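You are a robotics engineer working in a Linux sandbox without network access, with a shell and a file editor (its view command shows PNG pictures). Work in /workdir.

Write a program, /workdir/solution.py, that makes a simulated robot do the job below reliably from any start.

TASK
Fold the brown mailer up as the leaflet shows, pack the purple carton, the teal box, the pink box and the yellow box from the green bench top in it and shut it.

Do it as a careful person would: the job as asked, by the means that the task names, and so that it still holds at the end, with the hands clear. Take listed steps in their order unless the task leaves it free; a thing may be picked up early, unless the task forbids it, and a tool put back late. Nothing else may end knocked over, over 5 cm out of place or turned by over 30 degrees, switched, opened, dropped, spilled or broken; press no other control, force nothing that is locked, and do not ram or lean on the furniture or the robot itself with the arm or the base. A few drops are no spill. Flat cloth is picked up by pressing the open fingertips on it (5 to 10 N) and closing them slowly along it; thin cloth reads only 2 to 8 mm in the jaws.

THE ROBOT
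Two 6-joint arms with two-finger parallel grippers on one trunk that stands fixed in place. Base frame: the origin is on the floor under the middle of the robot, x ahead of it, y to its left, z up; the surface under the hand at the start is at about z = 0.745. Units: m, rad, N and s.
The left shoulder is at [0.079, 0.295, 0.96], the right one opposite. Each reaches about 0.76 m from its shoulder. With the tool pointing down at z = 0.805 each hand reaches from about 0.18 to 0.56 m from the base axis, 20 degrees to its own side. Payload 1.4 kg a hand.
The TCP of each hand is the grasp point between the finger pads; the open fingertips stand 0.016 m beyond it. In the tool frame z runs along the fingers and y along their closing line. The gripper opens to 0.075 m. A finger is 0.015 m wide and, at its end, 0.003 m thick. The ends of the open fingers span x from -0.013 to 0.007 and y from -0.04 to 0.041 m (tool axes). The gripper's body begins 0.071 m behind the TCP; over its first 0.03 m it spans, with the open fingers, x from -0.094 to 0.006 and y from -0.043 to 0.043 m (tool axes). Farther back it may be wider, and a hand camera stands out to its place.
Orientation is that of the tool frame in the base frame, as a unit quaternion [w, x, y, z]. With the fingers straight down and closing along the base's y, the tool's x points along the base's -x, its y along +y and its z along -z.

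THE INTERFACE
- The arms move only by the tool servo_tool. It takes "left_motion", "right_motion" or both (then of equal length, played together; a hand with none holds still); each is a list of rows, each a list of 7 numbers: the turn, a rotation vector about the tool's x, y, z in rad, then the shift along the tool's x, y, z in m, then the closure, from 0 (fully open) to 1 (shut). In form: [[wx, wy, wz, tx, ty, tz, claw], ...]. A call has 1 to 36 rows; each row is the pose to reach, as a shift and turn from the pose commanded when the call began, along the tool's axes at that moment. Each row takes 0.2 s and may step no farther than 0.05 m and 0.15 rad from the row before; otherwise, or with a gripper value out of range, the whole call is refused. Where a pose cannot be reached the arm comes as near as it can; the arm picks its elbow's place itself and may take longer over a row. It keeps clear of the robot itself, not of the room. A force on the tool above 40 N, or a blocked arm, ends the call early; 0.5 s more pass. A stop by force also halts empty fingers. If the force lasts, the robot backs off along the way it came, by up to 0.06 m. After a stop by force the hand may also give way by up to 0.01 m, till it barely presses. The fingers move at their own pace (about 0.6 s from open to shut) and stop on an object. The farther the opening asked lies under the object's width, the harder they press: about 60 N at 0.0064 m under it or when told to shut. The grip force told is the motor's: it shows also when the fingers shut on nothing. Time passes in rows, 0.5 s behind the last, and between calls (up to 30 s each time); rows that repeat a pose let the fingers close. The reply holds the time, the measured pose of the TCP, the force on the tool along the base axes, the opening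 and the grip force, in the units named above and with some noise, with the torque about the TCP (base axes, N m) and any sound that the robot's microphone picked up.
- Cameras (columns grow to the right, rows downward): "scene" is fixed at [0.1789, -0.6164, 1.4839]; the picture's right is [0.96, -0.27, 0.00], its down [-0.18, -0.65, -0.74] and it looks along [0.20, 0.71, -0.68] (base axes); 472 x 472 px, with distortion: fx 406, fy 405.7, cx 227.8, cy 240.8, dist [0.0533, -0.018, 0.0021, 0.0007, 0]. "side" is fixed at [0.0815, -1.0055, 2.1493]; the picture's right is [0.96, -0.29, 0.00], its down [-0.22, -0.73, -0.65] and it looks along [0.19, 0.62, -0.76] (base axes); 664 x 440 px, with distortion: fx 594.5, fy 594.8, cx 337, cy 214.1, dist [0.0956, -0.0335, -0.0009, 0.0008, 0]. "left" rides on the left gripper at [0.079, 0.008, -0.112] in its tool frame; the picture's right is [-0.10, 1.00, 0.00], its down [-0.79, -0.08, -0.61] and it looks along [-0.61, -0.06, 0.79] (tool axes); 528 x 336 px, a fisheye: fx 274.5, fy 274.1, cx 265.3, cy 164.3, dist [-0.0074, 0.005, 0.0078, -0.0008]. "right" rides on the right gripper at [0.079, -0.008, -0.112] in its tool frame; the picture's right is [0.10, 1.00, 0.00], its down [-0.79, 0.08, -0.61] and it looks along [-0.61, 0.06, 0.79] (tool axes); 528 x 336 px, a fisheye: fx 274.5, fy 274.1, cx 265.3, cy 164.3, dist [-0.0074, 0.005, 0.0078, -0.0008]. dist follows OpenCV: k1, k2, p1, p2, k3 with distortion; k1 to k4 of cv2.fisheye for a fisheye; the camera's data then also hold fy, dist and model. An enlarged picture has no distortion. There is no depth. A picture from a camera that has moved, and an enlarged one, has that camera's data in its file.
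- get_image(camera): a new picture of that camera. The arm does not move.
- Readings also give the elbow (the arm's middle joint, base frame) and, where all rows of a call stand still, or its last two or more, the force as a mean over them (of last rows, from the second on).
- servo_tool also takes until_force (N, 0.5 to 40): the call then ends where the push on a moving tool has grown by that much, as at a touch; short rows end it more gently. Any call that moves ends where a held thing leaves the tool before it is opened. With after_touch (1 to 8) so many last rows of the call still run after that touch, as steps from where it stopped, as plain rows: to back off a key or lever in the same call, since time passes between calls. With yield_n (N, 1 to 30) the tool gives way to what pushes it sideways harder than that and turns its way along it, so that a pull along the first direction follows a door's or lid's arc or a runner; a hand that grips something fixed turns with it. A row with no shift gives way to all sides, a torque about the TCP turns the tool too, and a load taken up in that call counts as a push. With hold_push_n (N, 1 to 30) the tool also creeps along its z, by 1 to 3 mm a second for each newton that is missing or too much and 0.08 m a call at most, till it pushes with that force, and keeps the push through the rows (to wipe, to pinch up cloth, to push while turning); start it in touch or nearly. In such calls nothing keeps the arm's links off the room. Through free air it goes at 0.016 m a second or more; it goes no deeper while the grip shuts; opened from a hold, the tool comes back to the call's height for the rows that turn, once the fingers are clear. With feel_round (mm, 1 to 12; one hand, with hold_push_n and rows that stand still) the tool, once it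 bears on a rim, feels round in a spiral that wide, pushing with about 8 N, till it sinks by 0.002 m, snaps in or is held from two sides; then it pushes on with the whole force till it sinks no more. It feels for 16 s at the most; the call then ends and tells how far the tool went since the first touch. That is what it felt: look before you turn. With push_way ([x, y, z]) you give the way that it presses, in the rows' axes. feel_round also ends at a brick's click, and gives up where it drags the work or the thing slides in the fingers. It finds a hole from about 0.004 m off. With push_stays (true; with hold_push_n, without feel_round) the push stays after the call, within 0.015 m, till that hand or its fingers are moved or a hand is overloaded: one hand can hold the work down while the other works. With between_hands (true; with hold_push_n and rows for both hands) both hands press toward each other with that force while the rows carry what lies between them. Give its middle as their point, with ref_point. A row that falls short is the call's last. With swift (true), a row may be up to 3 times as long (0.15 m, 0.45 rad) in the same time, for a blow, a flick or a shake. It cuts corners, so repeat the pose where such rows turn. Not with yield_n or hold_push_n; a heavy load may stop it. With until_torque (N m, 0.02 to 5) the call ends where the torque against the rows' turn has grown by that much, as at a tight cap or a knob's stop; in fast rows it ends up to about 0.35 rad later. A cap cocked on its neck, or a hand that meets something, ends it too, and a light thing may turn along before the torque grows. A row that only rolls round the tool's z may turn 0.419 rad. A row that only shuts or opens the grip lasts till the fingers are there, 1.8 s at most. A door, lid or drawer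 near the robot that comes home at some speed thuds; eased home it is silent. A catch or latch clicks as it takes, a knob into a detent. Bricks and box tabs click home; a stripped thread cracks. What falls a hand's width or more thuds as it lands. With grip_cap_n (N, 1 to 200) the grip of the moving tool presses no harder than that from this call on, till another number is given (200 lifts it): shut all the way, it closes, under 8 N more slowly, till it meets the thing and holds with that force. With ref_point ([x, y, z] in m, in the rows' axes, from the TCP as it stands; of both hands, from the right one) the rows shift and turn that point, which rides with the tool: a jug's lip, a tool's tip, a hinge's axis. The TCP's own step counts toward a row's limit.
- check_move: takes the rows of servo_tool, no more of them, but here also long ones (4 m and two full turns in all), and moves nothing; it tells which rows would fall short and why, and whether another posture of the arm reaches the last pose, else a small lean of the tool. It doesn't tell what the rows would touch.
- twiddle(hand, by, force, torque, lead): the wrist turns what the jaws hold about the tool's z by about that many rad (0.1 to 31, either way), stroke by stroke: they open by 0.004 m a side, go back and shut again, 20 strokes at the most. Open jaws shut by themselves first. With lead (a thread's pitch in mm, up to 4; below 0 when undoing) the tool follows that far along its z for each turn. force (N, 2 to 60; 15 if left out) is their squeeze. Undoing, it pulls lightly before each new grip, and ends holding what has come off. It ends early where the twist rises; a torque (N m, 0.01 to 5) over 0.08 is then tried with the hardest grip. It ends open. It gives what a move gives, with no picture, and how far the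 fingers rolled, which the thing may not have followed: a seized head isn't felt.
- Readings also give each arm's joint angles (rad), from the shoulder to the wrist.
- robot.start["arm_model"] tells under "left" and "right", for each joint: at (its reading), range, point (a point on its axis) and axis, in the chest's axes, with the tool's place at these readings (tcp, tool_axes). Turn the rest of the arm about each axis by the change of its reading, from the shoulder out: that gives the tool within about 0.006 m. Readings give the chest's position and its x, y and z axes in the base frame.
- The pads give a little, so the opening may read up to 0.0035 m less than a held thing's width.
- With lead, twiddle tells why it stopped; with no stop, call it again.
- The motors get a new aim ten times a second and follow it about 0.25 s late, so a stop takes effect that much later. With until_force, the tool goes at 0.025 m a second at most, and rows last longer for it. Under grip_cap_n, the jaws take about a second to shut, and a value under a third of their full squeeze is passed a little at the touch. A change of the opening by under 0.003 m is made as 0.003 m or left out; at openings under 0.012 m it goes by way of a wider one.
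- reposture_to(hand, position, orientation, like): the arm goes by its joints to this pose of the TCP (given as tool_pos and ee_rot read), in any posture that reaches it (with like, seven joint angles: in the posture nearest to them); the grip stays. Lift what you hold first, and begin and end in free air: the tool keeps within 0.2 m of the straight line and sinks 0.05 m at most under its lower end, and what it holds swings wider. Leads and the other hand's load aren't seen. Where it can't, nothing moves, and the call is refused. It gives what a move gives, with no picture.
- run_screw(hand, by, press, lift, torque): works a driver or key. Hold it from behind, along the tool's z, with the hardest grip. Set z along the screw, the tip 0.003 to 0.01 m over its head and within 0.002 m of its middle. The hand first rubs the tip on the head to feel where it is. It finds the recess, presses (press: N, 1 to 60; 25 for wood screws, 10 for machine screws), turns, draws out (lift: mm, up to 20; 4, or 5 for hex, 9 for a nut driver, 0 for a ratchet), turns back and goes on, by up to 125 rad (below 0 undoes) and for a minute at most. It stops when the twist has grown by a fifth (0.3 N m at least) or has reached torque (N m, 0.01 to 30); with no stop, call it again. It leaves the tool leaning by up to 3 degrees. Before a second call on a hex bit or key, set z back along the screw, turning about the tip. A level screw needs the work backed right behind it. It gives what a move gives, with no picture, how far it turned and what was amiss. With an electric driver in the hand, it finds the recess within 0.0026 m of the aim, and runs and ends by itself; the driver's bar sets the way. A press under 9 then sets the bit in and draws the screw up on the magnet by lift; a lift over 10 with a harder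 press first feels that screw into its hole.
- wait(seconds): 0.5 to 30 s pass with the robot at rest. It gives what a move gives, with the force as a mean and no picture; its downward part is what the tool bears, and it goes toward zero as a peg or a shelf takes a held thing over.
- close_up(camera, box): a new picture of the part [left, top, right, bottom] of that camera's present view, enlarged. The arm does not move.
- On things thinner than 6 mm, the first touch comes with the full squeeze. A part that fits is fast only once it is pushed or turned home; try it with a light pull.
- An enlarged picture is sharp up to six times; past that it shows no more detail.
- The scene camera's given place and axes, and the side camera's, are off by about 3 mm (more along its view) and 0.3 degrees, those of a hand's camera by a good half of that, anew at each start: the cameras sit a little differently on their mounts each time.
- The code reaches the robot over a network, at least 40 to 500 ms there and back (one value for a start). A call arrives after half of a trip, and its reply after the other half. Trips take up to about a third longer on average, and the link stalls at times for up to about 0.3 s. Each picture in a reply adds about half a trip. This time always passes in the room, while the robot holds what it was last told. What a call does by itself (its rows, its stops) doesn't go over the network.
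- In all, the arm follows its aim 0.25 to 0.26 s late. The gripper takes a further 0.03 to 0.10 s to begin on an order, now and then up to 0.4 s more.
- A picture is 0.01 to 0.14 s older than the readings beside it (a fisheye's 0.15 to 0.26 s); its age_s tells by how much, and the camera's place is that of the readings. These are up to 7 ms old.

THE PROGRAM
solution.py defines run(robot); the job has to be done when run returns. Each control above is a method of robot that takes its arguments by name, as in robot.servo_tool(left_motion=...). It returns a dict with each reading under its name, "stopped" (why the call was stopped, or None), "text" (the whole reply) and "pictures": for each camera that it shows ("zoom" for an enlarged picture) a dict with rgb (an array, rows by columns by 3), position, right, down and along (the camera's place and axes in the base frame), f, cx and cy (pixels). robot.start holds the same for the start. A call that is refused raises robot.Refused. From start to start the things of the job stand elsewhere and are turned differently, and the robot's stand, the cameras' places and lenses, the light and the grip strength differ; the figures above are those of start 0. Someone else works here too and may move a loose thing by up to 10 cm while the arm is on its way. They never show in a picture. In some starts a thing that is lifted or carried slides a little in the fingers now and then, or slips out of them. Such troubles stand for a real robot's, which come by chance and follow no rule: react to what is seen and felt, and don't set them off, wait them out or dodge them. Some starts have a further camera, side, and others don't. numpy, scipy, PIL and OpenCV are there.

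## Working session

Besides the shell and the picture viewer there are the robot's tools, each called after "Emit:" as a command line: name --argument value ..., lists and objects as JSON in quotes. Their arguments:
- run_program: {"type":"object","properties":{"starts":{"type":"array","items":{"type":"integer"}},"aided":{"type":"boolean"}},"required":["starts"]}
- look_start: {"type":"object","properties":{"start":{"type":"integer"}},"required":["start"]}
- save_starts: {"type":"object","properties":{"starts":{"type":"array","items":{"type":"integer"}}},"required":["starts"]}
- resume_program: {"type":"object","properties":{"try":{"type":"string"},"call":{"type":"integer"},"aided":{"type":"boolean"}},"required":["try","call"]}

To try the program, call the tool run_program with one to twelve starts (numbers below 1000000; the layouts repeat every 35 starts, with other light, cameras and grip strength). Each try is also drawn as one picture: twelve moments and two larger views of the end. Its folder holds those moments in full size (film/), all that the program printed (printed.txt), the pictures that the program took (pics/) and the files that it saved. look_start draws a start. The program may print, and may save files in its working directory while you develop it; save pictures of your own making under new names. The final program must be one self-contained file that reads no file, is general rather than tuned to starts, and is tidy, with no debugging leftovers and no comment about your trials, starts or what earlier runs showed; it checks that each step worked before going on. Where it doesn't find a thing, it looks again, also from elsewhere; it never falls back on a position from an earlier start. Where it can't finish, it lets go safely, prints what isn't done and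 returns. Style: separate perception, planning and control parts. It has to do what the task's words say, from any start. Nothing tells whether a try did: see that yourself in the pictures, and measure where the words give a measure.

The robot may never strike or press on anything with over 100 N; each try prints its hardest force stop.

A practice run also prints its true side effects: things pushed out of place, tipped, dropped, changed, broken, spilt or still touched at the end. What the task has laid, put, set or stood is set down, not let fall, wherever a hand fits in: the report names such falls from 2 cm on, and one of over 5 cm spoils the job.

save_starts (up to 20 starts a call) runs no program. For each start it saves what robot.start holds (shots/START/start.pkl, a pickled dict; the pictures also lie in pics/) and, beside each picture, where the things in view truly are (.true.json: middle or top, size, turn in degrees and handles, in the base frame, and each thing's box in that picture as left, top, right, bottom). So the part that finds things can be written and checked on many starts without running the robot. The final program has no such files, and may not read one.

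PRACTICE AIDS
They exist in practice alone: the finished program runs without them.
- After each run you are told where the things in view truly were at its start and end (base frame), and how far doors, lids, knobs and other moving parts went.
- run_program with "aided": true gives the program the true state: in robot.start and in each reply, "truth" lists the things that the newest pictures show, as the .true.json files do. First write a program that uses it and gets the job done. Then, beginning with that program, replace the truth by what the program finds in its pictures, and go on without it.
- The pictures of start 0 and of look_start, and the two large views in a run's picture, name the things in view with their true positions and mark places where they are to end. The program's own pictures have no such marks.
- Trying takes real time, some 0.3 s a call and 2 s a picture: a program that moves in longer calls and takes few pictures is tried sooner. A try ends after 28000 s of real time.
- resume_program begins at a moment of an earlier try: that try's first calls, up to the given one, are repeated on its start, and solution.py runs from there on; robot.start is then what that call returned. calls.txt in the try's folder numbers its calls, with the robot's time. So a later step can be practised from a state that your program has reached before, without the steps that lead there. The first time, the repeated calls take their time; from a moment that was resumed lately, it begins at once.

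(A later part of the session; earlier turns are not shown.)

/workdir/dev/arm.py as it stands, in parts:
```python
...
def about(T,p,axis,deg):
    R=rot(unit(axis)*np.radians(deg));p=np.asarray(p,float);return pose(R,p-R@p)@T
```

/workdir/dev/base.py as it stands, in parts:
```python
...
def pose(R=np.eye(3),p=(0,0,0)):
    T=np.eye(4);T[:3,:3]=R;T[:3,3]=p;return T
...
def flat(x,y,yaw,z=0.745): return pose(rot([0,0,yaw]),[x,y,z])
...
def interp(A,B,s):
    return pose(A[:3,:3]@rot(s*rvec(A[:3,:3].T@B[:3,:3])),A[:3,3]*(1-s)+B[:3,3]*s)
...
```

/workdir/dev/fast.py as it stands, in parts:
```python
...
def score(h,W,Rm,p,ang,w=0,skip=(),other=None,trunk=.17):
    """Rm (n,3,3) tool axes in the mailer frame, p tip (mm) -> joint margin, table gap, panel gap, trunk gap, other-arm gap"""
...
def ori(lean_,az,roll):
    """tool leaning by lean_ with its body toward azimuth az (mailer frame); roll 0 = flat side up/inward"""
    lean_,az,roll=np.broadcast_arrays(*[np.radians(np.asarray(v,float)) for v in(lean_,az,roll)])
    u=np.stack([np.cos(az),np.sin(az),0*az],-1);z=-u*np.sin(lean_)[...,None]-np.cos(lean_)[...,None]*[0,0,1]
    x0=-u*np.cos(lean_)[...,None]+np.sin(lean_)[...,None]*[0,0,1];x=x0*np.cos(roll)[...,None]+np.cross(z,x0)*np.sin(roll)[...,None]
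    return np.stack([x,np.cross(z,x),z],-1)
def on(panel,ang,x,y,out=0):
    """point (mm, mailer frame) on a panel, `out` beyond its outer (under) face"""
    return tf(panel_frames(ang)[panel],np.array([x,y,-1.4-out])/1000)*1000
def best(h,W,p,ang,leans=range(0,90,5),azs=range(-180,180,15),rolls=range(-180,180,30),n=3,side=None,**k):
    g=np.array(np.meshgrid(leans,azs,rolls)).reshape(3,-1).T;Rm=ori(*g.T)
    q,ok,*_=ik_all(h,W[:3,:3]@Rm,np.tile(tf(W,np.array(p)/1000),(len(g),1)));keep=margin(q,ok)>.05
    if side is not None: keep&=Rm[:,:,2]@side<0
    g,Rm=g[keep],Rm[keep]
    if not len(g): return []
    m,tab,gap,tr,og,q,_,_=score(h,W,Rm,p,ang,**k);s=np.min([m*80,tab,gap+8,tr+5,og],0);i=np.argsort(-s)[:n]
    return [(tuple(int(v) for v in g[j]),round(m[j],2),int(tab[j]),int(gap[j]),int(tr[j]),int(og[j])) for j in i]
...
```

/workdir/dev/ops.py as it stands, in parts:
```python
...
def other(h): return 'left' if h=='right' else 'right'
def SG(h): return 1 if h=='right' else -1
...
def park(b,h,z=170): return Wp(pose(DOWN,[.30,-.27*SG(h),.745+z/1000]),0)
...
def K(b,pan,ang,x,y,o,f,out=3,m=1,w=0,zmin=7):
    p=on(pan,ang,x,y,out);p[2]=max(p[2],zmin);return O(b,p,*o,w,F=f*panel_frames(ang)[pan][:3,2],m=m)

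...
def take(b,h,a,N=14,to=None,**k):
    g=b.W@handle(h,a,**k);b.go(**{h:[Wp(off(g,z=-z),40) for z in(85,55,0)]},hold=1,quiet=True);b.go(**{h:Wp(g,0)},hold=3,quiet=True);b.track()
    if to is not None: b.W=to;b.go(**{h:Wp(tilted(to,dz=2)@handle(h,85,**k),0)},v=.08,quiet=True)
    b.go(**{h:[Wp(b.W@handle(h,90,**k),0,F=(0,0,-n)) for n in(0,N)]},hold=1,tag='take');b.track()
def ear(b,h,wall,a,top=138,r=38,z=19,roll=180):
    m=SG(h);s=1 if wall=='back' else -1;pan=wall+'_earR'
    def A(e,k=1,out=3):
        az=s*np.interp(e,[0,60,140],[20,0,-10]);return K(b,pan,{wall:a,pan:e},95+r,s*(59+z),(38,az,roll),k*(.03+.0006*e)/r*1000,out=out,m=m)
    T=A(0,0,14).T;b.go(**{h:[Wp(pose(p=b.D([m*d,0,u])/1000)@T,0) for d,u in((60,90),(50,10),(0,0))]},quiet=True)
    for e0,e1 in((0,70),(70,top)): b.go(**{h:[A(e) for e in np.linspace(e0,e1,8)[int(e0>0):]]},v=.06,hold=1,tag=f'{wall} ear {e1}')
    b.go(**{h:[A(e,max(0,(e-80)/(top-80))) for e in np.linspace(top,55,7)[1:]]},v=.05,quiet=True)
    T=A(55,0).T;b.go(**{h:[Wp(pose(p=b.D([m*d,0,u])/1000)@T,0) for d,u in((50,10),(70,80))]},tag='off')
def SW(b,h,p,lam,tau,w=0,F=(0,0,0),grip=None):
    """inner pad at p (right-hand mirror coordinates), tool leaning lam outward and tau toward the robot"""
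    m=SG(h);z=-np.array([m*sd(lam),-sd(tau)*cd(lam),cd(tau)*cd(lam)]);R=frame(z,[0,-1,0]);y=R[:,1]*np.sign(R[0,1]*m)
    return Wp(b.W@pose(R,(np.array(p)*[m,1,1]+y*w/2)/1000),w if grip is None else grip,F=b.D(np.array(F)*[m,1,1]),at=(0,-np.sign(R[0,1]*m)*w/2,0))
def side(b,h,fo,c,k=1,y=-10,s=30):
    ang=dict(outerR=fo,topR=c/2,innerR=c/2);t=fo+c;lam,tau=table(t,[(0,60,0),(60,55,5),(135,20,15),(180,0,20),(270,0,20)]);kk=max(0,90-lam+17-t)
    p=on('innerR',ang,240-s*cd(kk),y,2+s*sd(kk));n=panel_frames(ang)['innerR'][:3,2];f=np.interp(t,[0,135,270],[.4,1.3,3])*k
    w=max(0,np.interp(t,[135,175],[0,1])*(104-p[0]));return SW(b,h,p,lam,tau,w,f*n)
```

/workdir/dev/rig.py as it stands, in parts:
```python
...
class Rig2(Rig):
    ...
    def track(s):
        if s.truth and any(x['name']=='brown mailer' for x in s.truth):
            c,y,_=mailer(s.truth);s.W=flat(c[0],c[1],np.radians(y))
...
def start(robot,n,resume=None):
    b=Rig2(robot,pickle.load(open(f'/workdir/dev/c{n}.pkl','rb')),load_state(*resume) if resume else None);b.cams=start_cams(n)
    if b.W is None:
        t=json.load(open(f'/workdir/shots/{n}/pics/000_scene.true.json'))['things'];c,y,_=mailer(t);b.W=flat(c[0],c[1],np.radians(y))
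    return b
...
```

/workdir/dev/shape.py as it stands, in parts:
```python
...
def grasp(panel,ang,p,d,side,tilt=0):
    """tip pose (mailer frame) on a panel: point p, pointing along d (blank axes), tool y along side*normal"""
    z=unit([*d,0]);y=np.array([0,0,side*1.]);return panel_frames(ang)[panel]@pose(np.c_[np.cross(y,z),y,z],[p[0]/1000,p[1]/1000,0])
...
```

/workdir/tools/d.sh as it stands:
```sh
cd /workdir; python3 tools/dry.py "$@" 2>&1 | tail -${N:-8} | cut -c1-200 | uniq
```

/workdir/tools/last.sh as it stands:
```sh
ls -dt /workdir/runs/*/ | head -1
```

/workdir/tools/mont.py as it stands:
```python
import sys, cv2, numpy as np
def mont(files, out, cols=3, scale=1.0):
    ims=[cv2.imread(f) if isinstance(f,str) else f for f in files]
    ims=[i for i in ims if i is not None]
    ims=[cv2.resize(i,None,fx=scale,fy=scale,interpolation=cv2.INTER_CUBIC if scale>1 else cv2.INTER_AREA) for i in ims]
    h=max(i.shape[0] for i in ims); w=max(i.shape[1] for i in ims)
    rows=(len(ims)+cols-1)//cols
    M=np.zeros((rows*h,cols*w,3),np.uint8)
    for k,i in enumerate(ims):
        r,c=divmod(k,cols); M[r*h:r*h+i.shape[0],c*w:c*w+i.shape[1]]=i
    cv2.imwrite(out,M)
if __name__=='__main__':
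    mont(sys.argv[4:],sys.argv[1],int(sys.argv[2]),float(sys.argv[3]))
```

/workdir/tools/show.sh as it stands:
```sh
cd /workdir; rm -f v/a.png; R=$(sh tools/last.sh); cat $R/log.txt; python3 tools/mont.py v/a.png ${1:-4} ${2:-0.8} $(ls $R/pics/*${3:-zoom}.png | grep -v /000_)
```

Emit:
resume_program --try "048_start24" --call 58 --aided true

```text
start 24: the program ran to its end; ended at 373 s after 28 calls; force stops 0; side effects: post box front is still touched; picture: runs/049_start24/film.png
truly, at the start (base frame, m): brown mailer middle [0.458, -0.006, 0.746], turned -87.0 degrees; purple carton middle [0.341, -0.218, 0.759], turned -82.0 degrees; brown mailer inside top [0.462, -0.006, 0.748], turned -87.0 degrees; teal box middle [0.63, -0.205, 0.753], turned -29.0 degrees; pink box middle [0.526, 0.39, 0.753], turned -1.0 degrees; yellow box middle [0.625, 0.235, 0.753], turned 108.0 degrees; brown mailer right front ear middle [0.373, -0.132, 0.746], turned to -0.0 degrees (shut 90.0, open 0.0); brown mailer front wall middle [0.366, -0.011, 0.746], turned to 0.0 degrees (shut 90.0, open 0.0); brown mailer right outer wall middle [0.465, -0.139, 0.746], turned to -0.0 degrees (shut 90.0, open 0.0); brown mailer right wall top middle [0.467, -0.176, 0.746], turned to 0.0 degrees (shut 90.0, open 0.0); brown mailer left front ear middle [0.36, 0.11, 0.746], turned to -0.0 degrees (shut 90.0, open 0.0); brown mailer right inner wall middle [0.469, -0.213, 0.746], turned to 0.0 degrees (shut 90.0, open 0.0); brown mailer left outer wall middle [0.451, 0.126, 0.746], turned to -0.0 degrees (shut 90.0, open 0.0); brown mailer right back ear middle [0.556, -0.123, 0.746], turned to 0.0 degrees (shut 90.0, open 0.0); brown mailer back wall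 middle [0.551, -0.001, 0.746], turned to -0.0 degrees (shut 90.0, open 0.0); brown mailer left inner wall middle [0.447, 0.2, 0.746], turned to 0.0 degrees (shut 90.0, open 0.0)
truly, at the end (base frame, m): brown mailer middle [0.387, -0.004, 0.746], turned -91.0 degrees; purple carton middle [0.288, -0.232, 0.759], turned -89.0 degrees; brown mailer inside top [0.391, -0.004, 0.748], turned -91.0 degrees; teal box middle [0.63, -0.205, 0.753], turned -29.0 degrees; pink box middle [0.526, 0.39, 0.753], turned -1.0 degrees; yellow box middle [0.617, 0.301, 0.753], turned 62.0 degrees; brown mailer right front ear middle [0.326, -0.124, 0.779], turned to -0.6 degrees (shut 90.0, open 0.0); brown mailer front wall middle [0.329, -0.003, 0.78], turned to 91.0 degrees (shut 90.0, open 0.0); brown mailer right outer wall middle [0.385, -0.136, 0.747], turned to 0.6 degrees (shut 90.0, open 0.0); brown mailer right wall top middle [0.384, -0.174, 0.747], turned to 1.2 degrees (shut 90.0, open 0.0); brown mailer right back ear middle [0.466, -0.127, 0.77], turned to -0.7 degrees (shut 90.0, open 0.0); brown mailer right inner wall middle [0.383, -0.211, 0.749], turned to 1.2 degrees (shut 90.0, open 0.0); brown mailer back wall middle [0.47, -0.006, 0.771], turned to 46.9 degrees (shut 90.0, open 0.0); brown mailer left front ear middle [0.357, 0.093, 0.779], turned to 87.2 degrees (shut 90.0, open 0.0); brown mailer left inner wall middle [0.39, 0.136, 0.833], turned to 4.1 degrees (shut 90.0, open 0.0); brown mailer left outer wall middle [0.39, 0.119, 0.77], turned to 43.8 degrees (shut 90.0, open 0.0)
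truly, parts that move: brown mailer right front ear turns from 90 (shut) to 0 (open) degrees: -0 at the start, -0.7 to -0 on the way, -0.6 at the end; brown mailer front wall turns from 90 (shut) to 0 (open) degrees: 0 at the start, 0 to 91 on the way, 91 at the end; brown mailer right outer wall turns from 90 (shut) to 0 (open) degrees: -0 at the start, -0 to 2.1 on the way, 0.6 at the end; brown mailer right wall top turns from 90 (shut) to 0 (open) degrees: 0 at the start, 0 to 2.3 on the way, 1.2 at the end; brown mailer left front ear turns from 90 (shut) to 0 (open) degrees: -0 at the start, -0.7 to 161.3 on the way, 87.2 at the end; brown mailer right inner wall turns from 90 (shut) to 0 (open) degrees: 0 at the start, 0 to 1.8 on the way, 1.2 at the end; brown mailer left outer wall turns from 90 (shut) to 0 (open) degrees: -0 at the start, -0 to 90.4 on the way, 43.8 at the end; brown mailer right back ear turns from 90 (shut) to 0 (open) degrees: 0 at the start, -0.8 to 0 on the way, -0.7 at the end
```

```bash
cd /workdir; sh tools/show.sh 4 .8
```

```text
#62 take r(61 -58 27) e(-4 1 -0) r(-0 1 0) F(0.8 0.0 -14.5) R(1 -3 13) w2.0 | [0.388, 0.001, 0.746] -90.0 0 back=69.6 front=89.9 Lfront_ear=-0.6 lid=-1.2 Rback_ear=-0.8 Rfront_ear=-0.6 Rinner=0.8 Rlid_wing=1.1 Rwall_top=0.7
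#64 front ear 70 l(-108 -22 22) e(4 3 2) r(1 -1 -1) F(0.6 -0.0 0.8) R(-3 -5 2) w0.2 | [0.389, 0.001, 0.747] -90.0 0 front=90.0 Lback_ear=-3.4 Lfront_ear=80.5 Rback_ear=-0.8 Rfront_ear=-0.6 Rwall_top=0.7
#65 front ear 138 l(-60 -40 24) e(10 -10 4) r(-2 -2 -1) F(0.1 -0.7 -0.5) R(-3 -5 2) w0.2 | [0.388, 0.001, 0.746] -90.0 0 back=69.6 front=90.0 Lback_ear=-3.5 Lfront_ear=161.3 Rback_ear=-0.8 Rfront_ear=-0.6 Rwall_top=0.7
#67 off l(-187 -22 105) e(4 9 5) r(2 -0 -0) F(-1.2 -1.2 1.2) R(2 -1 -4) w0.2 | [0.388, 0.001, 0.746] -90.0 0 back=69.6 front=90.1 Lfront_ear=84.5 Rback_ear=-0.7 Rfront_ear=-0.6 Rwall_top=0.7
#69 back ear 70 l(-104 25 29) e(9 -5 1) r(-1 -1 -1) F(-0.5 -0.3 2.0) R(1 7 -3) w0.2 | [0.388, -0.003, 0.746] -91.0 0 front=90.9 Lback_ear=16.7 Lfront_ear=84.5 Llid_wing=-1.5 Rfront_ear=-0.6 Rwall_top=0.7
#70 back ear 138 l(-58 54 40) e(12 18 14) r(4 -2 -1) F(0.3 0.5 -0.6) R(-3 -5 2) w0.2 | [0.387, -0.003, 0.746] -91.0 0 back=64.1 front=91.0 Lback_ear=16.7 Lfront_ear=84.5 Llid_wing=-1.5 lid=-1.2 Rfront_ear=-0.6 Rwall_top=0.7
#72 off l(-187 41 113) e(3 5 6) r(2 -1 -0) F(-0.5 -0.5 -0.4) R(2 -0 -4) w0.2 | [0.387, -0.003, 0.746] -91.0 0 front=91.0 Lback_ear=16.6 Llid_wing=-1.5 Rback_ear=-0.7 Rfront_ear=-0.6 Rwall_top=0.7
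#74 roll l(-275 -11 15) e(0 -1 1) r(-1 -0 0) F(0.2 0.0 -0.4) R(3 -4 3) w0.2 r(73 -57 48) e(3 2 -0) r(0 -1 -0) F(-0.8 -0.3 -0.4) R(-3 3 -2) w2.0 | [0.387, -0.007, 0.769] -91.0 9 back=64.5 front=84.0 Rback_ear=-0.7 Rfront_ear=-0.6 Rinner=1.8 Router=2.1 Rwall_top=2.2
#75 under l(-211 -11 12) e(4 -1 -2) r(-1 -0 -0) F(-2.6 0.1 1.4) R(-4 5 -5) w0.2 | [0.387, -0.006, 0.769] -91.0 9 front=84.0 Lback_ear=16.6 Lfront_ear=84.4 Rback_ear=-0.7 Rfront_ear=-0.6 Router=2.1 Rwall_top=2.3
#76 flat l(-211 -11 23) e(1 -1 -4) r(-0 0 -0) F(-1.1 -0.2 1.9) R(-5 5 -5) w0.2 r(63 -62 27) e(-2 -3 -0) r(-1 0 0) F(0.7 0.5 -15.0) R(3 -2 15) w2.0 | [0.387, -0.004, 0.747] -91.0 0 front=90.7 Lback_ear=16.8 Lfront_ear=84.4 Linner=8.3 Louter=9.3 Lwall_top=9.3 Rback_ear=-0.7 Rfront_ear=-0.6 Router=0.6 Rwall_top=1.2
#77 (45, 22) l(-168 -9 86) e(-1 1 -2) r(0 0 0) F(0.6 -0.2 1.0) R(-6 7 -3) w0.0 | [0.387, -0.004, 0.746] -91.0 0 front=90.7 Lback_ear=48.6 Lfront_ear=86.7 Linner=11.9 Louter=42.5 Lwall_top=13.6 Rfront_ear=-0.6 Rinner=1.2 Router=0.6 Rwall_top=1.2
#78 (90, 48) l(-72 -10 102) e(-0 0 -0) r(-0 -0 0) F(1.0 -0.0 -1.2) R(-5 -5 1) w2.4 | [0.387, -0.004, 0.746] -91.0 0 front=90.8 Lback_ear=91.0 Lfront_ear=90.1 Linner=13.8 Louter=90.4 Lwall_top=30.8 Rfront_ear=-0.6 Rinner=1.2 Router=0.6 Rwall_top=1.2
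#79 (90, 90) l(-77 -10 78) e(3 0 0) r(-0 -1 0) F(-0.6 0.1 -2.0) R(-5 -4 1) w47.1 | [0.387, -0.004, 0.746] -91.0 0 back=38.8 front=90.8 Lback_ear=82.7 Lfront_ear=89.1 Linner=12.9 Louter=81.7 Lwall_top=79.9 Rfront_ear=-0.6 Router=0.6 Rwall_top=1.2
#81 (90, 135) l(-85 -3 72) e(-2 7 23) r(2 1 -2) F(0.7 3.6 -15.3) R(3 -0 21) w41.6 | [0.387, -0.004, 0.746] -91.0 0 back=37.7 front=90.8 Lback_ear=79.3 Lfront_ear=88.9 Linner=13.5 Louter=77.7 Lwall_top=91.2 Rfront_ear=-0.6 Router=0.6 Rwall_top=1.2
#83 (90, 176) l(-90 11 72) e(4 21 39) r(5 -0 -2) F(0.5 5.0 -19.7) R(-0 -6 27) w27.3 | [0.387, -0.004, 0.746] -91.0 0 back=37.3 front=90.8 Lback_ear=79.5 Lfront_ear=88.9 Linner=9.8 Louter=78.0 Lwall_top=93.8 Rfront_ear=-0.6 Router=0.6 Rwall_top=1.2
#84 squeeze l(-93 13 72) e(1 23 39) r(6 0 -1) F(3.8 4.3 -18.1) R(-3 -5 22) w2.2 | [0.387, -0.004, 0.746] -91.0 0 back=37.1 front=90.8 Lback_ear=81.3 Lfront_ear=89.8 Linner=6.6 Louter=80.2 Lwall_top=95.2 Rfront_ear=-0.6 Router=0.6 Rwall_top=1.2
#85 off l(-273 -85 170) e(-0 7 0) r(2 -0 0) F(0.1 -0.9 0.1) R(2 1 -4) w0.0 | [0.387, -0.004, 0.746] -91.0 0 back=46.9 front=91.0 Lfront_ear=87.2 Linner=4.1 Louter=43.8 Rback_ear=-0.7 Rfront_ear=-0.6 Rinner=1.2 Router=0.6 Rwall_top=1.2
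```

View /workdir/v/a.png

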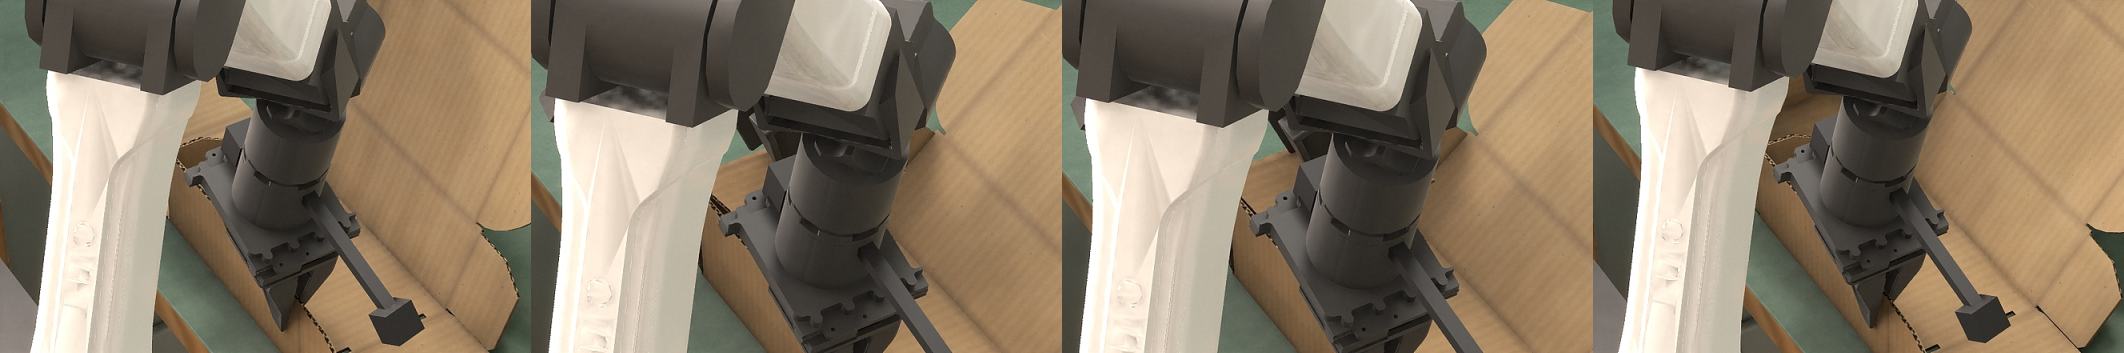

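```bash
cd /workdir; cat > /tmp/e2.py <<'E'
import sys; sys.path.insert(0,'/workdir/dev')
from ops import *
W=flat(.385,0,np.radians(-90))
for e in(0,30,60,100,150):
    ang=dict(front=85,back=68,back_earR=e,front_earR=85)
    print(e,best('right',W,on('back_earR',ang,135,76,4),ang,leans=range(20,80,5),azs=range(-90,90,10),rolls=range(-180,180,30),n=5))
for le,roll in((50,-90),(55,-60),(45,-30),(45,0),(55,-120)):
  for azs in([35,25,10,0,-10],[45,35,20,10,10]):
      o=''
      for e,az in zip((0,30,60,100,150),azs):
        ang=dict(front=85,back=68,back_earR=e,front_earR=85)
        m,tab,gap,tr,og,q,X,rad=score('right',W,ori(le,az,roll)[None],on('back_earR',ang,135,76,4),ang);o+=f'{m[0]:5.2f}/{tab[0]:2.0f}/{gap[0]:3.0f}/{tr[0]:3.0f} '
      print(le,roll,azs[0],o)
E
python3 /tmp/e2.py
```

```text
0 [((55, -50, -90), np.float64(0.63), 24, 14, 99, 999), ((45, -80, -90), np.float64(0.36), 29, 14, 85, 999), ((45, -60, 150), np.float64(0.69), 27, 14, 116, 999), ((50, -50, -90), np.float64(0.67), 28, 14, 115, 999), ((35, -70, 120), np.float64(0.84), 30, 13, 137, 999)]
30 [((60, -40, -90), np.float64(0.63), 23, 14, 97, 999), ((55, 20, -90), np.float64(0.3), 31, 14, 183, 999), ((60, -70, -120), np.float64(0.31), 25, 14, 40, 999), ((45, -40, 120), np.float64(0.57), 35, 14, 99, 999), ((50, -40, 120), np.float64(0.51), 34, 14, 81, 999)]
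60 [((60, 0, -90), np.float64(0.49), 29, 19, 140, 999), ((60, -10, -120), np.float64(0.54), 31, 19, 130, 999), ((55, -10, -120), np.float64(0.63), 38, 18, 131, 999), ((55, 0, -90), np.float64(0.58), 38, 17, 140, 999), ((60, -10, -90), np.float64(0.53), 29, 17, 122, 999)]
100 [((60, -20, -90), np.float64(0.66), 32, 25, 100, 999), ((60, -20, -120), np.float64(0.68), 34, 23, 104, 999), ((55, -20, -120), np.float64(0.76), 42, 22, 105, 999), ((60, -30, -90), np.float64(0.66), 32, 22, 89, 999), ((55, -30, -90), np.float64(0.69), 41, 21, 92, 999)]
150 [((20, -50, 90), np.float64(0.46), 45, 19, 129, 999), ((20, -40, 120), np.float64(0.79), 44, 19, 152, 999), ((20, -60, 90), np.float64(0.65), 45, 19, 134, 999), ((20, -30, 120), np.float64(0.6), 44, 18, 146, 999), ((25, -90, -120), np.float64(0.48), 43, 18, 142, 999)]
50 -90 35 -1.00/28/  7/138  0.23/36/ 12/181  0.67/42/  5/159  0.68/46/  1/133  0.76/40/  1/132 
50 -90 45 -1.00/28/  7/136 -0.13/36/ 11/153  0.48/42/  3/180  0.66/46/ -0/151  0.67/40/-30/166 
55 -60 35 -1.00/-9/  8/133  0.12/-2/ 15/167  0.58/ 5/ 19/168  0.59/ 8/ 17/145  0.66/ 2/ 10/147 
55 -60 45 -1.00/-9/  9/132 -1.00/-2/ 15/134  0.41/ 5/  8/185  0.58/ 8/ 15/160  0.58/ 2/ -1/174 
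45 -30 35 -1.00/ 1/  7/137  0.36/ 9/  4/187  0.76/15/ 17/195  0.76/18/ 20/182  0.48/12/  7/181 
45 -30 45 -1.00/ 1/  9/136  0.07/ 9/  2/167  0.57/15/ 15/203  0.75/18/  7/188  0.75/12/  0/202 
45 0 35  0.03/ 9/  9/160  0.42/17/ 12/194  0.65/23/ 17/211  0.30/27/ 21/188 -0.06/21/ 12/164 
45 0 45 -1.00/ 9/  8/136  0.16/17/ 14/177  0.63/23/ 13/210  0.55/27/ 11/203  0.45/21/ -1/208 
55 -120 35 -1.00/25/ -1/139  0.18/33/  0/183  0.58/39/  2/177  0.60/42/  8/145  0.69/36/ -1/138 
55 -120 45 -1.00/25/ -0/136 -0.19/33/ -1/156  0.44/39/  3/202  0.58/42/  4/169  0.58/36/-28/183 
```

```bash
cd /workdir; python3 - <<'E'
s=open('dev/ops.py').read()
a=s.index("def ear(");b_=s.index("def SW(")
s=s[:a]+'''def ear(b,h,wall,a,top=148,r=40,z=19):
    m=SG(h);s=1 if wall=='back' else -1;pan=wall+'_earR'
    def A(e,k=1,out=3):
        o=(42,np.interp(e,[0,60,150],[20,12,5]),-15) if s>0 else (38,np.interp(e,[0,60,140],[-20,0,10]),180)
        return K(b,pan,{wall:a+s*np.interp(e,[0,30,90,150],[0,3,0,-5])*(s>0),pan:e},95+r,s*(59+z),o,k*(.02+.0002*e)/r*1000,out=out,m=m)
    T=A(0,0,14).T;b.go(**{h:[Wp(pose(p=b.D([m*d,0,u])/1000)@T,0) for d,u in((60,90),(50,10),(0,0))]},quiet=True)
    for e0,e1 in((0,70),(70,top)): b.go(**{h:[A(e) for e in np.linspace(e0,e1,8)[int(e0>0):]]},v=.06,hold=1,tag=f'{wall} ear {e1}')
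    b.go(**{h:[A(e,max(0,(e-80)/(top-80))) for e in np.linspace(top,55,7)[1:]]},v=.05,quiet=True)
    T=A(55,0).T;b.go(**{h:[Wp(pose(p=b.D([m*d,0,u])/1000)@T,0) for d,u in((50,10),(70,80))]},tag='off')
def drop(b,h,G,w=30):
    T=b.aim(h);b.go(**{h:[Wp(T,0),Wp(T,w),Wp(T,w),Wp(off(T,z=-70),w),Wp(park(b,h).T,w)]},tag='drop');b.track()
def ear_grip(h,a,e):
    m=SG(h);pan='back_ear'+'RL'[m<0];g=[grasp(pan,{'back':a,pan:e},(m*122,88),(-m*sd(42),-cd(42)),s) for s in(1,-1)]
    return min(g,key=lambda g:g[1,0])
def roll_side(b,h,G,pivot,N=10,pics=()):
    o=other(h);m=SG(h);ro=np.degrees(56/(242+pivot));Wr=about(b.W,tf(b.W,[-m*pivot/1000,0,0]),b.W[:3,1],-m*ro)
    b.go(**{o:[Wp(b.W@G,0),Wp(Wr@G,0)],h:[SW(b,h,(275,-10,z),60,0) for z in(90,14)]},tag='roll')
    b.go(**{h:SW(b,h,(215,-10,14),60,0)},v=.08,hold=1,quiet=True)
    b.go(**{o:[Wp(b.W@G,0),Wp(b.W@G,0,F=(0,0,-N))],h:side(b,h,18,6)},v=.05,hold=1,tag='flat');b.track()
    for P in([(30,14),(45,22),(60,30),(75,38),(90,48)],[(90,c) for c in(60,75,90)],[(90,c) for c in(105,120,135)],[(90,c) for c in(150,165,176)]):
        b.go(**{h:[side(b,h,*p) for p in P]},v=.06,hold=1,tag=str(P[-1]))
        if P[-1][1] in pics: b.see((m*90,0,60),110)
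    T=side(b,h,90,176,0).T;b.go(**{h:Wp(T,0)},hold=4,tag='squeeze')
    b.go(**{h:[Wp(T,25),Wp(T,25),Wp(off(T,z=-60),25),park(b,h)]},tag='off')
'''+s[b_:]
s=s.replace("[.4,1.3,3])*k","[.3,.7,1.8])*k")
open('dev/ops.py','w').write(s)
E
cat > solution.py <<'E'
import sys; sys.path.insert(0,'/workdir/dev')
from ops import *
RESUME=('049_start24',67)
@guarded
def run(robot):
    b=start(robot,24,RESUME)
    ear(b,'left','back',69);b.go(left=park(b,'left'),quiet=True);drop(b,'right',None)
    take(b,'left',b.ang().get('front',85))
    ear(b,'right','front',90);ear(b,'right','back',b.ang().get('back',66));b.go(right=park(b,'right'),quiet=True);drop(b,'left',None);b.see((0,0,40),150)
    A=b.ang();g=b.W@ear_grip('left',A.get('back',66),A.get('Lback_ear',80))
    b.go(left=[Wp(off(g,z=-z),40) for z in(70,0)],hold=1,quiet=True);b.go(left=Wp(g,0),hold=3,tag='eargrip');b.track()
    G=ear_grip('left',90,88);b.go(left=Wp(b.W@G,0,F=(0,0,-4)),v=.05,hold=1,tag='upright');b.track()
    roll_side(b,'right',G,240,8,(135,));b.see((60,0,40),130)
E
N=14 sh tools/d.sh 24
```

```text
#103 off r(271 -88 170) e(-0 -0 -0) r(0 -0 -0) F(0.0 -0.0 0.1) R(0 0 0) w0.0 
```

Emit:
resume_program --try "049_start24" --call 67 --aided true

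```text
start 24: the program ran to its end; ended at 440 s after 35 calls; force stops 1, the hardest at 40 N; side effects: post box left back ear is still touched; post box right inner is still touched; picture: runs/050_start24/film.png
truly, at the start (base frame, m): brown mailer middle [0.458, -0.006, 0.746], turned -87.0 degrees; purple carton middle [0.341, -0.218, 0.759], turned -82.0 degrees; brown mailer inside top [0.462, -0.006, 0.748], turned -87.0 degrees; teal box middle [0.63, -0.205, 0.753], turned -29.0 degrees; pink box middle [0.526, 0.39, 0.753], turned -1.0 degrees; yellow box middle [0.625, 0.235, 0.753], turned 108.0 degrees; brown mailer right front ear middle [0.373, -0.132, 0.746], turned to -0.0 degrees (shut 90.0, open 0.0); brown mailer front wall middle [0.366, -0.011, 0.746], turned to 0.0 degrees (shut 90.0, open 0.0); brown mailer right outer wall middle [0.465, -0.139, 0.746], turned to -0.0 degrees (shut 90.0, open 0.0); brown mailer right wall top middle [0.467, -0.176, 0.746], turned to 0.0 degrees (shut 90.0, open 0.0); brown mailer left front ear middle [0.36, 0.11, 0.746], turned to -0.0 degrees (shut 90.0, open 0.0); brown mailer right inner wall middle [0.469, -0.213, 0.746], turned to 0.0 degrees (shut 90.0, open 0.0); brown mailer left outer wall middle [0.451, 0.126, 0.746], turned to -0.0 degrees (shut 90.0, open 0.0); brown mailer right back ear middle [0.556, -0.123, 0.746], turned to 0.0 degrees (shut 90.0, open 0.0); brown mailer back wall middle [0.551, -0.001, 0.746], turned to -0.0 degrees (shut 90.0, open 0.0); brown mailer left inner wall middle [0.447, 0.2, 0.746], turned to 0.0 degrees (shut 90.0, open 0.0)
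truly, at the end (base frame, m): brown mailer middle [0.401, -0.01, 0.746], turned -84.0 degrees; purple carton middle [0.29, -0.232, 0.759], turned -87.0 degrees; brown mailer inside top [0.405, -0.01, 0.748], turned -84.0 degrees; teal box middle [0.63, -0.205, 0.753], turned -29.0 degrees; pink box middle [0.526, 0.39, 0.753], turned -1.0 degrees; yellow box middle [0.617, 0.301, 0.753], turned 62.0 degrees; brown mailer left back ear middle [0.425, 0.091, 0.78], turned to 83.4 degrees (shut 90.0, open 0.0); brown mailer right wall top middle [0.413, -0.113, 0.815], turned to 73.0 degrees (shut 90.0, open 0.0); brown mailer right inner wall middle [0.409, -0.077, 0.809], turned to 37.8 degrees (shut 90.0, open 0.0); brown mailer right outer wall middle [0.413, -0.112, 0.78], turned to 83.4 degrees (shut 90.0, open 0.0); brown mailer left outer wall middle [0.387, 0.121, 0.747], turned to 0.5 degrees (shut 90.0, open 0.0); brown mailer left front ear middle [0.354, 0.083, 0.782], turned to 84.2 degrees (shut 90.0, open 0.0); brown mailer right front ear middle [0.375, -0.108, 0.782], turned to 90.9 degrees (shut 90.0, open 0.0); brown mailer right back ear middle [0.446, -0.102, 0.78], turned to 88.8 degrees (shut 90.0, open 0.0); brown mailer left wall top middle [0.383, 0.158, 0.747], turned to 1.0 degrees (shut 90.0, open 0.0); brown mailer right lid wing middle [0.479, -0.115, 0.872], turned to 1.0 degrees (shut 90.0, open 0.0)
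truly, parts that move: brown mailer right front ear turns from 90 (shut) to 0 (open) degrees: -0 at the start, -0.7 to 153.2 on the way, 90.9 at the end; brown mailer front wall turns from 90 (shut) to 0 (open) degrees: 0 at the start, 0 to 90.4 on the way, 83.7 at the end; brown mailer right outer wall turns from 90 (shut) to 0 (open) degrees: -0 at the start, -0 to 90.4 on the way, 83.4 at the end; brown mailer right wall top turns from 90 (shut) to 0 (open) degrees: 0 at the start, 0 to 81.1 on the way, 73 at the end; brown mailer left front ear turns from 90 (shut) to 0 (open) degrees: -0 at the start, -0.6 to 161.3 on the way, 84.2 at the end; brown mailer right inner wall turns from 90 (shut) to 0 (open) degrees: 0 at the start, 0 to 37.8 on the way, 37.8 at the end; brown mailer left outer wall turns from 90 (shut) to 0 (open) degrees: -0 at the start, -0 to 2.7 on the way, 0.5 at the end; brown mailer right back ear turns from 90 (shut) to 0 (open) degrees: 0 at the start, -0.8 to 147.3 on the way, 88.8 at the end
```

```bash
cd /workdir; cat > tools/show.sh <<'E'
cd /workdir; rm -f v/a.png; R=$(sh tools/last.sh); python3 - $R/log.txt <<'P'
import sys,re
for l in open(sys.argv[1]):
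    l=re.sub(r' R\([^)]*\)','',l.rstrip());l=re.sub(r' \w+=-?[0-3]\.\d(?= |$)','',l);print(l.replace('front','f').replace('back','b'))
P
python3 tools/mont.py v/a.png ${1:-4} ${2:-0.8} $(ls $R/pics/*${3:-zoom}.png | grep -v /000_)
E
sh tools/show.sh 3 1
```

```text
#69 b ear 70 l(-115 32 29) e(-2 0 -3) r(-0 0 0) F(1.3 -0.4 0.2) w0.2 | [0.385, 0.002, 0.747] -88.0 0 f=90.4 Lb_ear=68.0 Lf_ear=84.5
#70 b ear 148 l(-64 48 32) e(-1 3 2) r(0 1 0) F(0.8 1.0 0.1) w0.2 | [0.385, 0.002, 0.746] -88.0 0 b=60.9 f=90.3 Lb_ear=158.6 Lf_ear=84.5
#72 off l(-190 41 113) e(1 4 4) r(2 -0 -0) F(-0.5 -0.5 0.2) w0.2 | [0.385, 0.002, 0.746] -88.0 0 f=90.3 Lb_ear=83.2
#74 drop r(271 -86 174) e(0 2 4) r(1 0 1) F(-0.2 -0.0 -2.5) w29.9 | [0.385, 0.002, 0.746] -88.0 0 Lb_ear=83.2 Lf_ear=84.5
#77 take l(-59 -53 27) e(6 6 0) r(1 -1 -1) F(-1.1 -0.5 -13.4) w2.9 | [0.399, 0.001, 0.747] -88.0 0 b=62.0 f=87.6 Lb_ear=83.2 Lf_ear=84.4
#79 f ear 70 r(111 -27 21) e(-2 -4 1) r(-1 0 0) F(-0.0 0.6 0.8) w0.0 | [0.4, 0.001, 0.747] -88.0 0 f=88.1 Lb_ear=83.2 Lf_ear=84.4 Rf_ear=73.2
#80 f ear 148 r(62 -36 21) e(-1 -2 0) r(-1 0 -0) F(-0.4 -0.9 -0.2) w0.0 | [0.4, 0.001, 0.747] -88.0 0 b=62.0 f=87.7 Lb_ear=83.2 Lf_ear=84.4 Rf_ear=153.2
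#82 off r(188 -26 104) e(-3 3 4) r(2 1 0) F(1.6 -1.3 2.0) w0.0 | [0.4, 0.001, 0.747] -88.0 0 b=62.0 f=87.8 Lb_ear=83.2 Lf_ear=84.4 Rf_ear=81.3
#84 b ear 70 r(114 36 33) e(1 1 -2) r(0 0 -0) F(-1.3 -0.6 -0.2) w0.0 | [0.396, 0.002, 0.747] -89.0 0 f=88.7 Lb_ear=83.1 Lf_ear=84.4 Rb_ear=61.7 Rf_ear=81.2
#85 b ear 148 r(64 50 33) e(1 1 2) r(1 -0 0) F(-1.2 1.0 -0.8) w0.0 | [0.397, 0.002, 0.746] -89.0 0 b=58.4 f=88.6 Lb_ear=83.1 Lf_ear=84.4 Rb_ear=147.3 Rf_ear=81.2
#87 off r(194 45 112) e(3 5 0) r(1 -0 0) F(-1.1 -0.3 -0.8) w0.0 | [0.397, 0.002, 0.747] -89.0 0 b=58.9 f=88.6 Lb_ear=83.1 Lf_ear=84.4 Rb_ear=77.5
#89 drop l(-271 -88 170) e(1 1 -0) r(1 0 -0) F(-0.2 -0.3 1.6) w29.7 | [0.397, 0.002, 0.746] -89.0 0 Lb_ear=83.1 Lf_ear=84.4 Rb_ear=77.5 Rf_ear=81.2
#92 eargrip l(-95 49 38) e(3 2 -1) r(0 -1 -1) F(-0.5 -0.2 0.3) w2.6 | [0.395, -0.002, 0.747] -90.0 0 b=59.8 f=83.8 Lb_ear=82.9 Lf_ear=84.3 Rb_ear=77.4
#93 upright l(-97 27 32) e(-1 -5 2) r(-1 -0 0) F(0.5 2.2 -6.0) w2.6 | [0.393, -0.004, 0.746] -88.0 0 b=82.4 f=83.8 Lb_ear=85.6 Lf_ear=84.3 Rb_ear=77.4
#94 roll l(-102 27 42) e(-2 -5 -4) r(-1 1 0) F(0.4 1.5 -1.4) w2.6 r(277 -10 12) e(2 0 -2) r(0 0 0) F(-0.9 -0.0 -0.6) w0.0 | [0.395, -0.008, 0.761] -83.0 6 b=78.2 f=83.7 Lb_ear=82.6 Lf_ear=84.3
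#96 flat l(-90 32 32) e(6 -0 2) r(0 -1 -0) F(-0.2 1.7 -11.4) w2.6 r(215 -10 24) e(3 -0 -3) r(-0 -0 0) F(-1.5 0.4 -0.2) w0.0 | [0.4, -0.012, 0.748] -84.0 1 b=85.4 Lb_ear=83.6 Lf_ear=84.3 Rinner=6.7 Router=12.9 Rwall_top=7.4
#97 (90, 48) r(75 -17 100) e(3 -7 -3) r(-1 -1 0) F(-1.0 0.8 -0.5) w2.0 | [0.403, -0.013, 0.746] -83.0 0 Lb_ear=82.1 Lf_ear=84.3 Rf_ear=90.1 Rinner=13.6 Router=90.4 Rwall_top=29.5
#98 (90, 90) r(72 -15 82) e(-8 -5 5) r(-1 2 1) F(1.0 1.9 -3.5) w47.3 | [0.4, -0.01, 0.746] -85.0 0 Lb_ear=84.1 Lf_ear=84.2 Rb_ear=89.7 Rf_ear=89.7 Rinner=15.7 Router=90.1 Rwall_top=62.6
#99 (90, 135) r(76 -10 69) e(-7 -0 21) r(0 1 1) F(-0.5 6.2 -14.5) w40.7 | [0.4, -0.01, 0.746] -85.0 0 Lb_ear=83.9 Lf_ear=84.2 Rb_ear=89.5 Rf_ear=89.5 Rinner=32.0 Router=89.8 Rwall_top=65.3
#101 (90, 176) r(91 -9 68) e(-4 1 35) r(1 1 1) F(-1.7 10.1 -22.1) w19.8 | [0.4, -0.01, 0.746] -85.0 0 Lb_ear=83.9 Lf_ear=84.2 Rb_ear=89.1 Rf_ear=88.8 Rinner=26.4 Router=86.2 Rwall_top=81.1
#102 squeeze r(86 0 72) e(-0 -0 0) r(-0 0 -0) F(1.6 -2.9 6.9) w0.0 | [0.401, -0.01, 0.746] -84.0 0 Lb_ear=83.4 Lf_ear=84.2 Rb_ear=88.8 Rf_ear=90.9 Rinner=37.8 Router=83.4 Rwall_top=73.0
stopped in row 5 (right hand): the force on the tool passed its limit at 40 N (the readings are from after the stop); the commanded pose is now the measured one
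```

View /workdir/v/a.png

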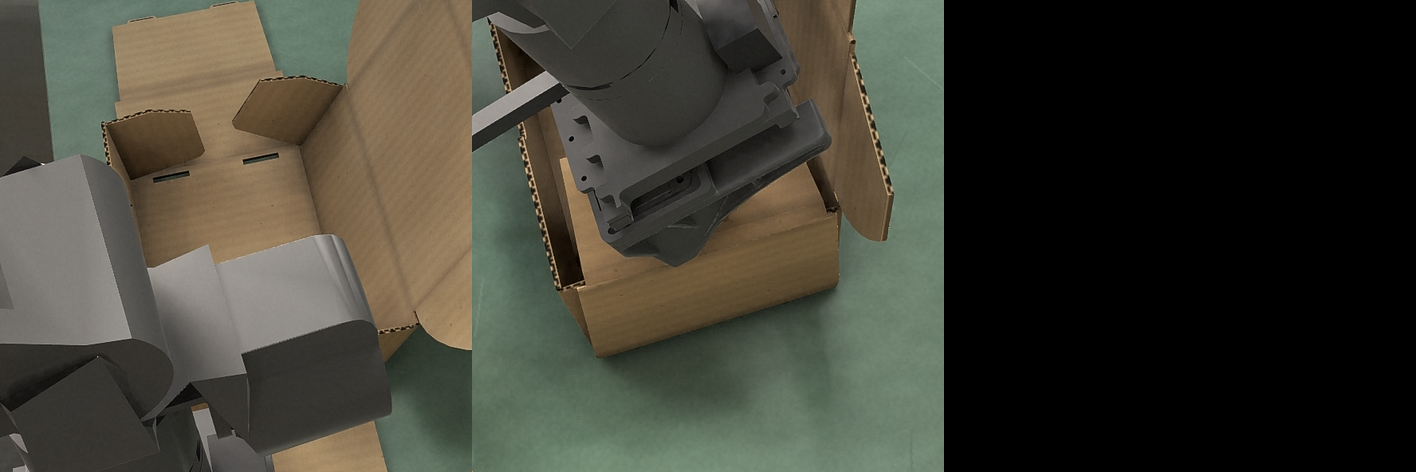

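```bash
cd /workdir; python3 - <<'E'
s=open('dev/ops.py').read()
s=s.replace("[(0,60,0),(60,55,5),(135,20,15),(180,0,20),(270,0,20)]","[(0,60,0),(60,55,5),(135,22,15),(195,18,20),(250,0,20),(270,0,20)]")
s=s.replace("w=max(0,np.interp(t,[135,175],[0,1])*(104-p[0]))","w=min(75,np.interp(t,[138,165],[0,1])*(np.interp(t,[200,245],[118,104])-p[0])/cd(lam))")
open('dev/ops.py','w').write(s)
E
cat > solution.py <<'E'
import sys; sys.path.insert(0,'/workdir/dev')
from ops import *
RESUME=('050_start24',97)
@guarded
def run(robot):
    b=start(robot,24,RESUME);b.W=flat(.402,-.012,np.radians(-84));h='right'
    for P in([(90,c) for c in(60,75,90)],[(90,c) for c in(105,120,135)],[(90,c) for c in(150,160)],[(90,c) for c in(170,176)]):
        b.go(**{h:[side(b,h,*p) for p in P]},v=.06,hold=1,tag=str(P[-1]))
        if P[-1][1] in(135,): b.see((90,0,60),110)
    T=side(b,h,90,176,0).T;b.go(**{h:Wp(T,0)},hold=4,tag='squeeze')
    b.go(**{h:[Wp(T,25),Wp(T,25),Wp(off(T,z=-60),25),Wp(pose(DOWN,[.25,-.42,.95]),0)]},tag='off');b.see((60,0,40),130);b.log('')
E
N=14 sh tools/d.sh 24
```

```text
#105  l(-100 33 34) e(2 3 3) r(1 -1 0) F(-0.0 -0.3 -8.9) R(0 0 0) w75.0 r(390 -194 205) e(-0 -0 -0) r(0 0 -0) F(-0.0 0.0 0.0) R(0 0 0) w0.0 
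```

Emit:
resume_program --try "050_start24" --call 97 --aided true

```text
start 24: the program ran to its end; ended at 447 s after 8 calls; force stops 0; side effects: post box left back ear is still touched; picture: runs/051_start24/film.png
truly, at the start (base frame, m): brown mailer middle [0.458, -0.006, 0.746], turned -87.0 degrees; purple carton middle [0.341, -0.218, 0.759], turned -82.0 degrees; brown mailer inside top [0.462, -0.006, 0.748], turned -87.0 degrees; teal box middle [0.63, -0.205, 0.753], turned -29.0 degrees; pink box middle [0.526, 0.39, 0.753], turned -1.0 degrees; yellow box middle [0.625, 0.235, 0.753], turned 108.0 degrees; brown mailer right front ear middle [0.373, -0.132, 0.746], turned to -0.0 degrees (shut 90.0, open 0.0); brown mailer front wall middle [0.366, -0.011, 0.746], turned to 0.0 degrees (shut 90.0, open 0.0); brown mailer right outer wall middle [0.465, -0.139, 0.746], turned to -0.0 degrees (shut 90.0, open 0.0); brown mailer right wall top middle [0.467, -0.176, 0.746], turned to 0.0 degrees (shut 90.0, open 0.0); brown mailer left front ear middle [0.36, 0.11, 0.746], turned to -0.0 degrees (shut 90.0, open 0.0); brown mailer right inner wall middle [0.469, -0.213, 0.746], turned to 0.0 degrees (shut 90.0, open 0.0); brown mailer left outer wall middle [0.451, 0.126, 0.746], turned to -0.0 degrees (shut 90.0, open 0.0); brown mailer right back ear middle [0.556, -0.123, 0.746], turned to 0.0 degrees (shut 90.0, open 0.0); brown mailer back wall middle [0.551, -0.001, 0.746], turned to -0.0 degrees (shut 90.0, open 0.0); brown mailer left inner wall middle [0.447, 0.2, 0.746], turned to 0.0 degrees (shut 90.0, open 0.0)
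truly, at the end (base frame, m): brown mailer middle [0.397, -0.01, 0.746], turned -86.0 degrees; purple carton middle [0.29, -0.232, 0.759], turned -87.0 degrees; brown mailer inside top [0.401, -0.01, 0.748], turned -86.0 degrees; teal box middle [0.63, -0.205, 0.753], turned -29.0 degrees; pink box middle [0.526, 0.39, 0.753], turned -1.0 degrees; yellow box middle [0.617, 0.301, 0.753], turned 62.0 degrees; brown mailer left back ear middle [0.425, 0.09, 0.78], turned to 85.1 degrees (shut 90.0, open 0.0); brown mailer left outer wall middle [0.388, 0.122, 0.747], turned to 0.3 degrees (shut 90.0, open 0.0); brown mailer left front ear middle [0.354, 0.085, 0.782], turned to 84.1 degrees (shut 90.0, open 0.0); brown mailer left wall top middle [0.385, 0.16, 0.747], turned to 1.0 degrees (shut 90.0, open 0.0); brown mailer left lid wing middle [0.456, 0.107, 0.872], turned to -1.3 degrees (shut 90.0, open 0.0); brown mailer back wall middle [0.458, -0.005, 0.781], turned to 87.2 degrees (shut 90.0, open 0.0); brown mailer left inner wall middle [0.382, 0.196, 0.748], turned to 0.8 degrees (shut 90.0, open 0.0); brown mailer front wall middle [0.335, -0.014, 0.78], turned to 83.3 degrees (shut 90.0, open 0.0); brown mailer lid middle [0.463, -0.005, 0.872], turned to -0.9 degrees (shut 90.0, open 0.0); brown mailer right back ear middle [0.439, -0.105, 0.78], turned to 84.3 degrees (shut 90.0, open 0.0)
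truly, parts that move: brown mailer right front ear turns from 90 (shut) to 0 (open) degrees: -0 at the start, -0.6 to 153.2 on the way, 89.6 at the end; brown mailer front wall turns from 90 (shut) to 0 (open) degrees: 0 at the start, 0 to 90.4 on the way, 83.3 at the end; brown mailer right outer wall turns from 90 (shut) to 0 (open) degrees: -0 at the start, -0 to 90.4 on the way, 90 at the end; brown mailer right wall top turns from 90 (shut) to 0 (open) degrees: 0 at the start, 0 to 85.2 on the way, 68.2 at the end; brown mailer left front ear turns from 90 (shut) to 0 (open) degrees: -0 at the start, -0 to 84.5 on the way, 84.1 at the end; brown mailer right inner wall turns from 90 (shut) to 0 (open) degrees: 0 at the start, 0 to 111.8 on the way, 111.8 at the end; brown mailer left outer wall turns from 90 (shut) to 0 (open) degrees: -0 at the start, -0 to 2.7 on the way, 0.3 at the end; brown mailer right back ear turns from 90 (shut) to 0 (open) degrees: 0 at the start, -0.7 to 147.3 on the way, 84.3 at the end
```

```bash
cd /workdir; sh tools/show.sh 3 1
```

```text
#98 (90, 90) r(84 -13 68) e(-3 -3 2) r(-0 1 0) F(0.1 0.9 -3.2) w66.0 | [0.399, -0.01, 0.746] -85.0 0 Lb_ear=84.7 Lf_ear=84.2 Rb_ear=89.8 Rf_ear=90.2 Rinner=13.6 Router=90.2 Rwall_top=63.4
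#99 (90, 135) r(83 -12 47) e(-4 -2 2) r(-0 1 0) F(1.7 0.5 -1.9) w47.1 | [0.399, -0.01, 0.746] -85.0 0 Lb_ear=84.6 Lf_ear=84.2 Rb_ear=89.6 Rf_ear=89.6 Rinner=56.7 Router=90.0 Rwall_top=71.2
#101 (90, 160) r(85 -10 40) e(-4 0 3) r(0 1 0) F(2.3 0.4 -1.3) w28.6 | [0.399, -0.01, 0.746] -85.0 0 Lb_ear=84.3 Lf_ear=84.2 Rb_ear=89.4 Rf_ear=89.3 Rinner=68.1 Router=88.7 Rwall_top=84.1
#102 (90, 176) r(90 -8 37) e(-5 2 3) r(1 1 1) F(2.5 0.3 -1.0) w18.5 | [0.4, -0.011, 0.746] -85.0 0 Lb_ear=84.0 Lf_ear=84.2 Rb_ear=89.4 Rf_ear=89.3 Rinner=81.3 Router=89.1 Rwall_top=85.2
#103 squeeze r(93 -6 37) e(-2 4 4) r(1 1 0) F(0.3 -0.2 -0.4) w8.6 | [0.4, -0.011, 0.746] -84.0 0 Lb_ear=83.4 Lf_ear=84.1 Rb_ear=89.6 Rf_ear=89.6 Rinner=111.8 Router=90.0 Rwall_top=68.2
#104 off r(391 -193 204) e(1 1 -1) r(0 -0 -1) F(-0.3 -0.1 0.9) w0.0 | [0.397, -0.01, 0.746] -86.0 0 b=87.2 f=83.3 Lb_ear=85.1 Lf_ear=84.1 Rb_ear=84.3
#105  l(-97 28 30) e(5 -3 -1) r(0 0 -0) F(0.3 3.0 -13.2) w2.6 r(391 -193 204) e(1 1 -1) r(0 -0 -1) F(-0.3 -0.1 0.9) w0.0
```

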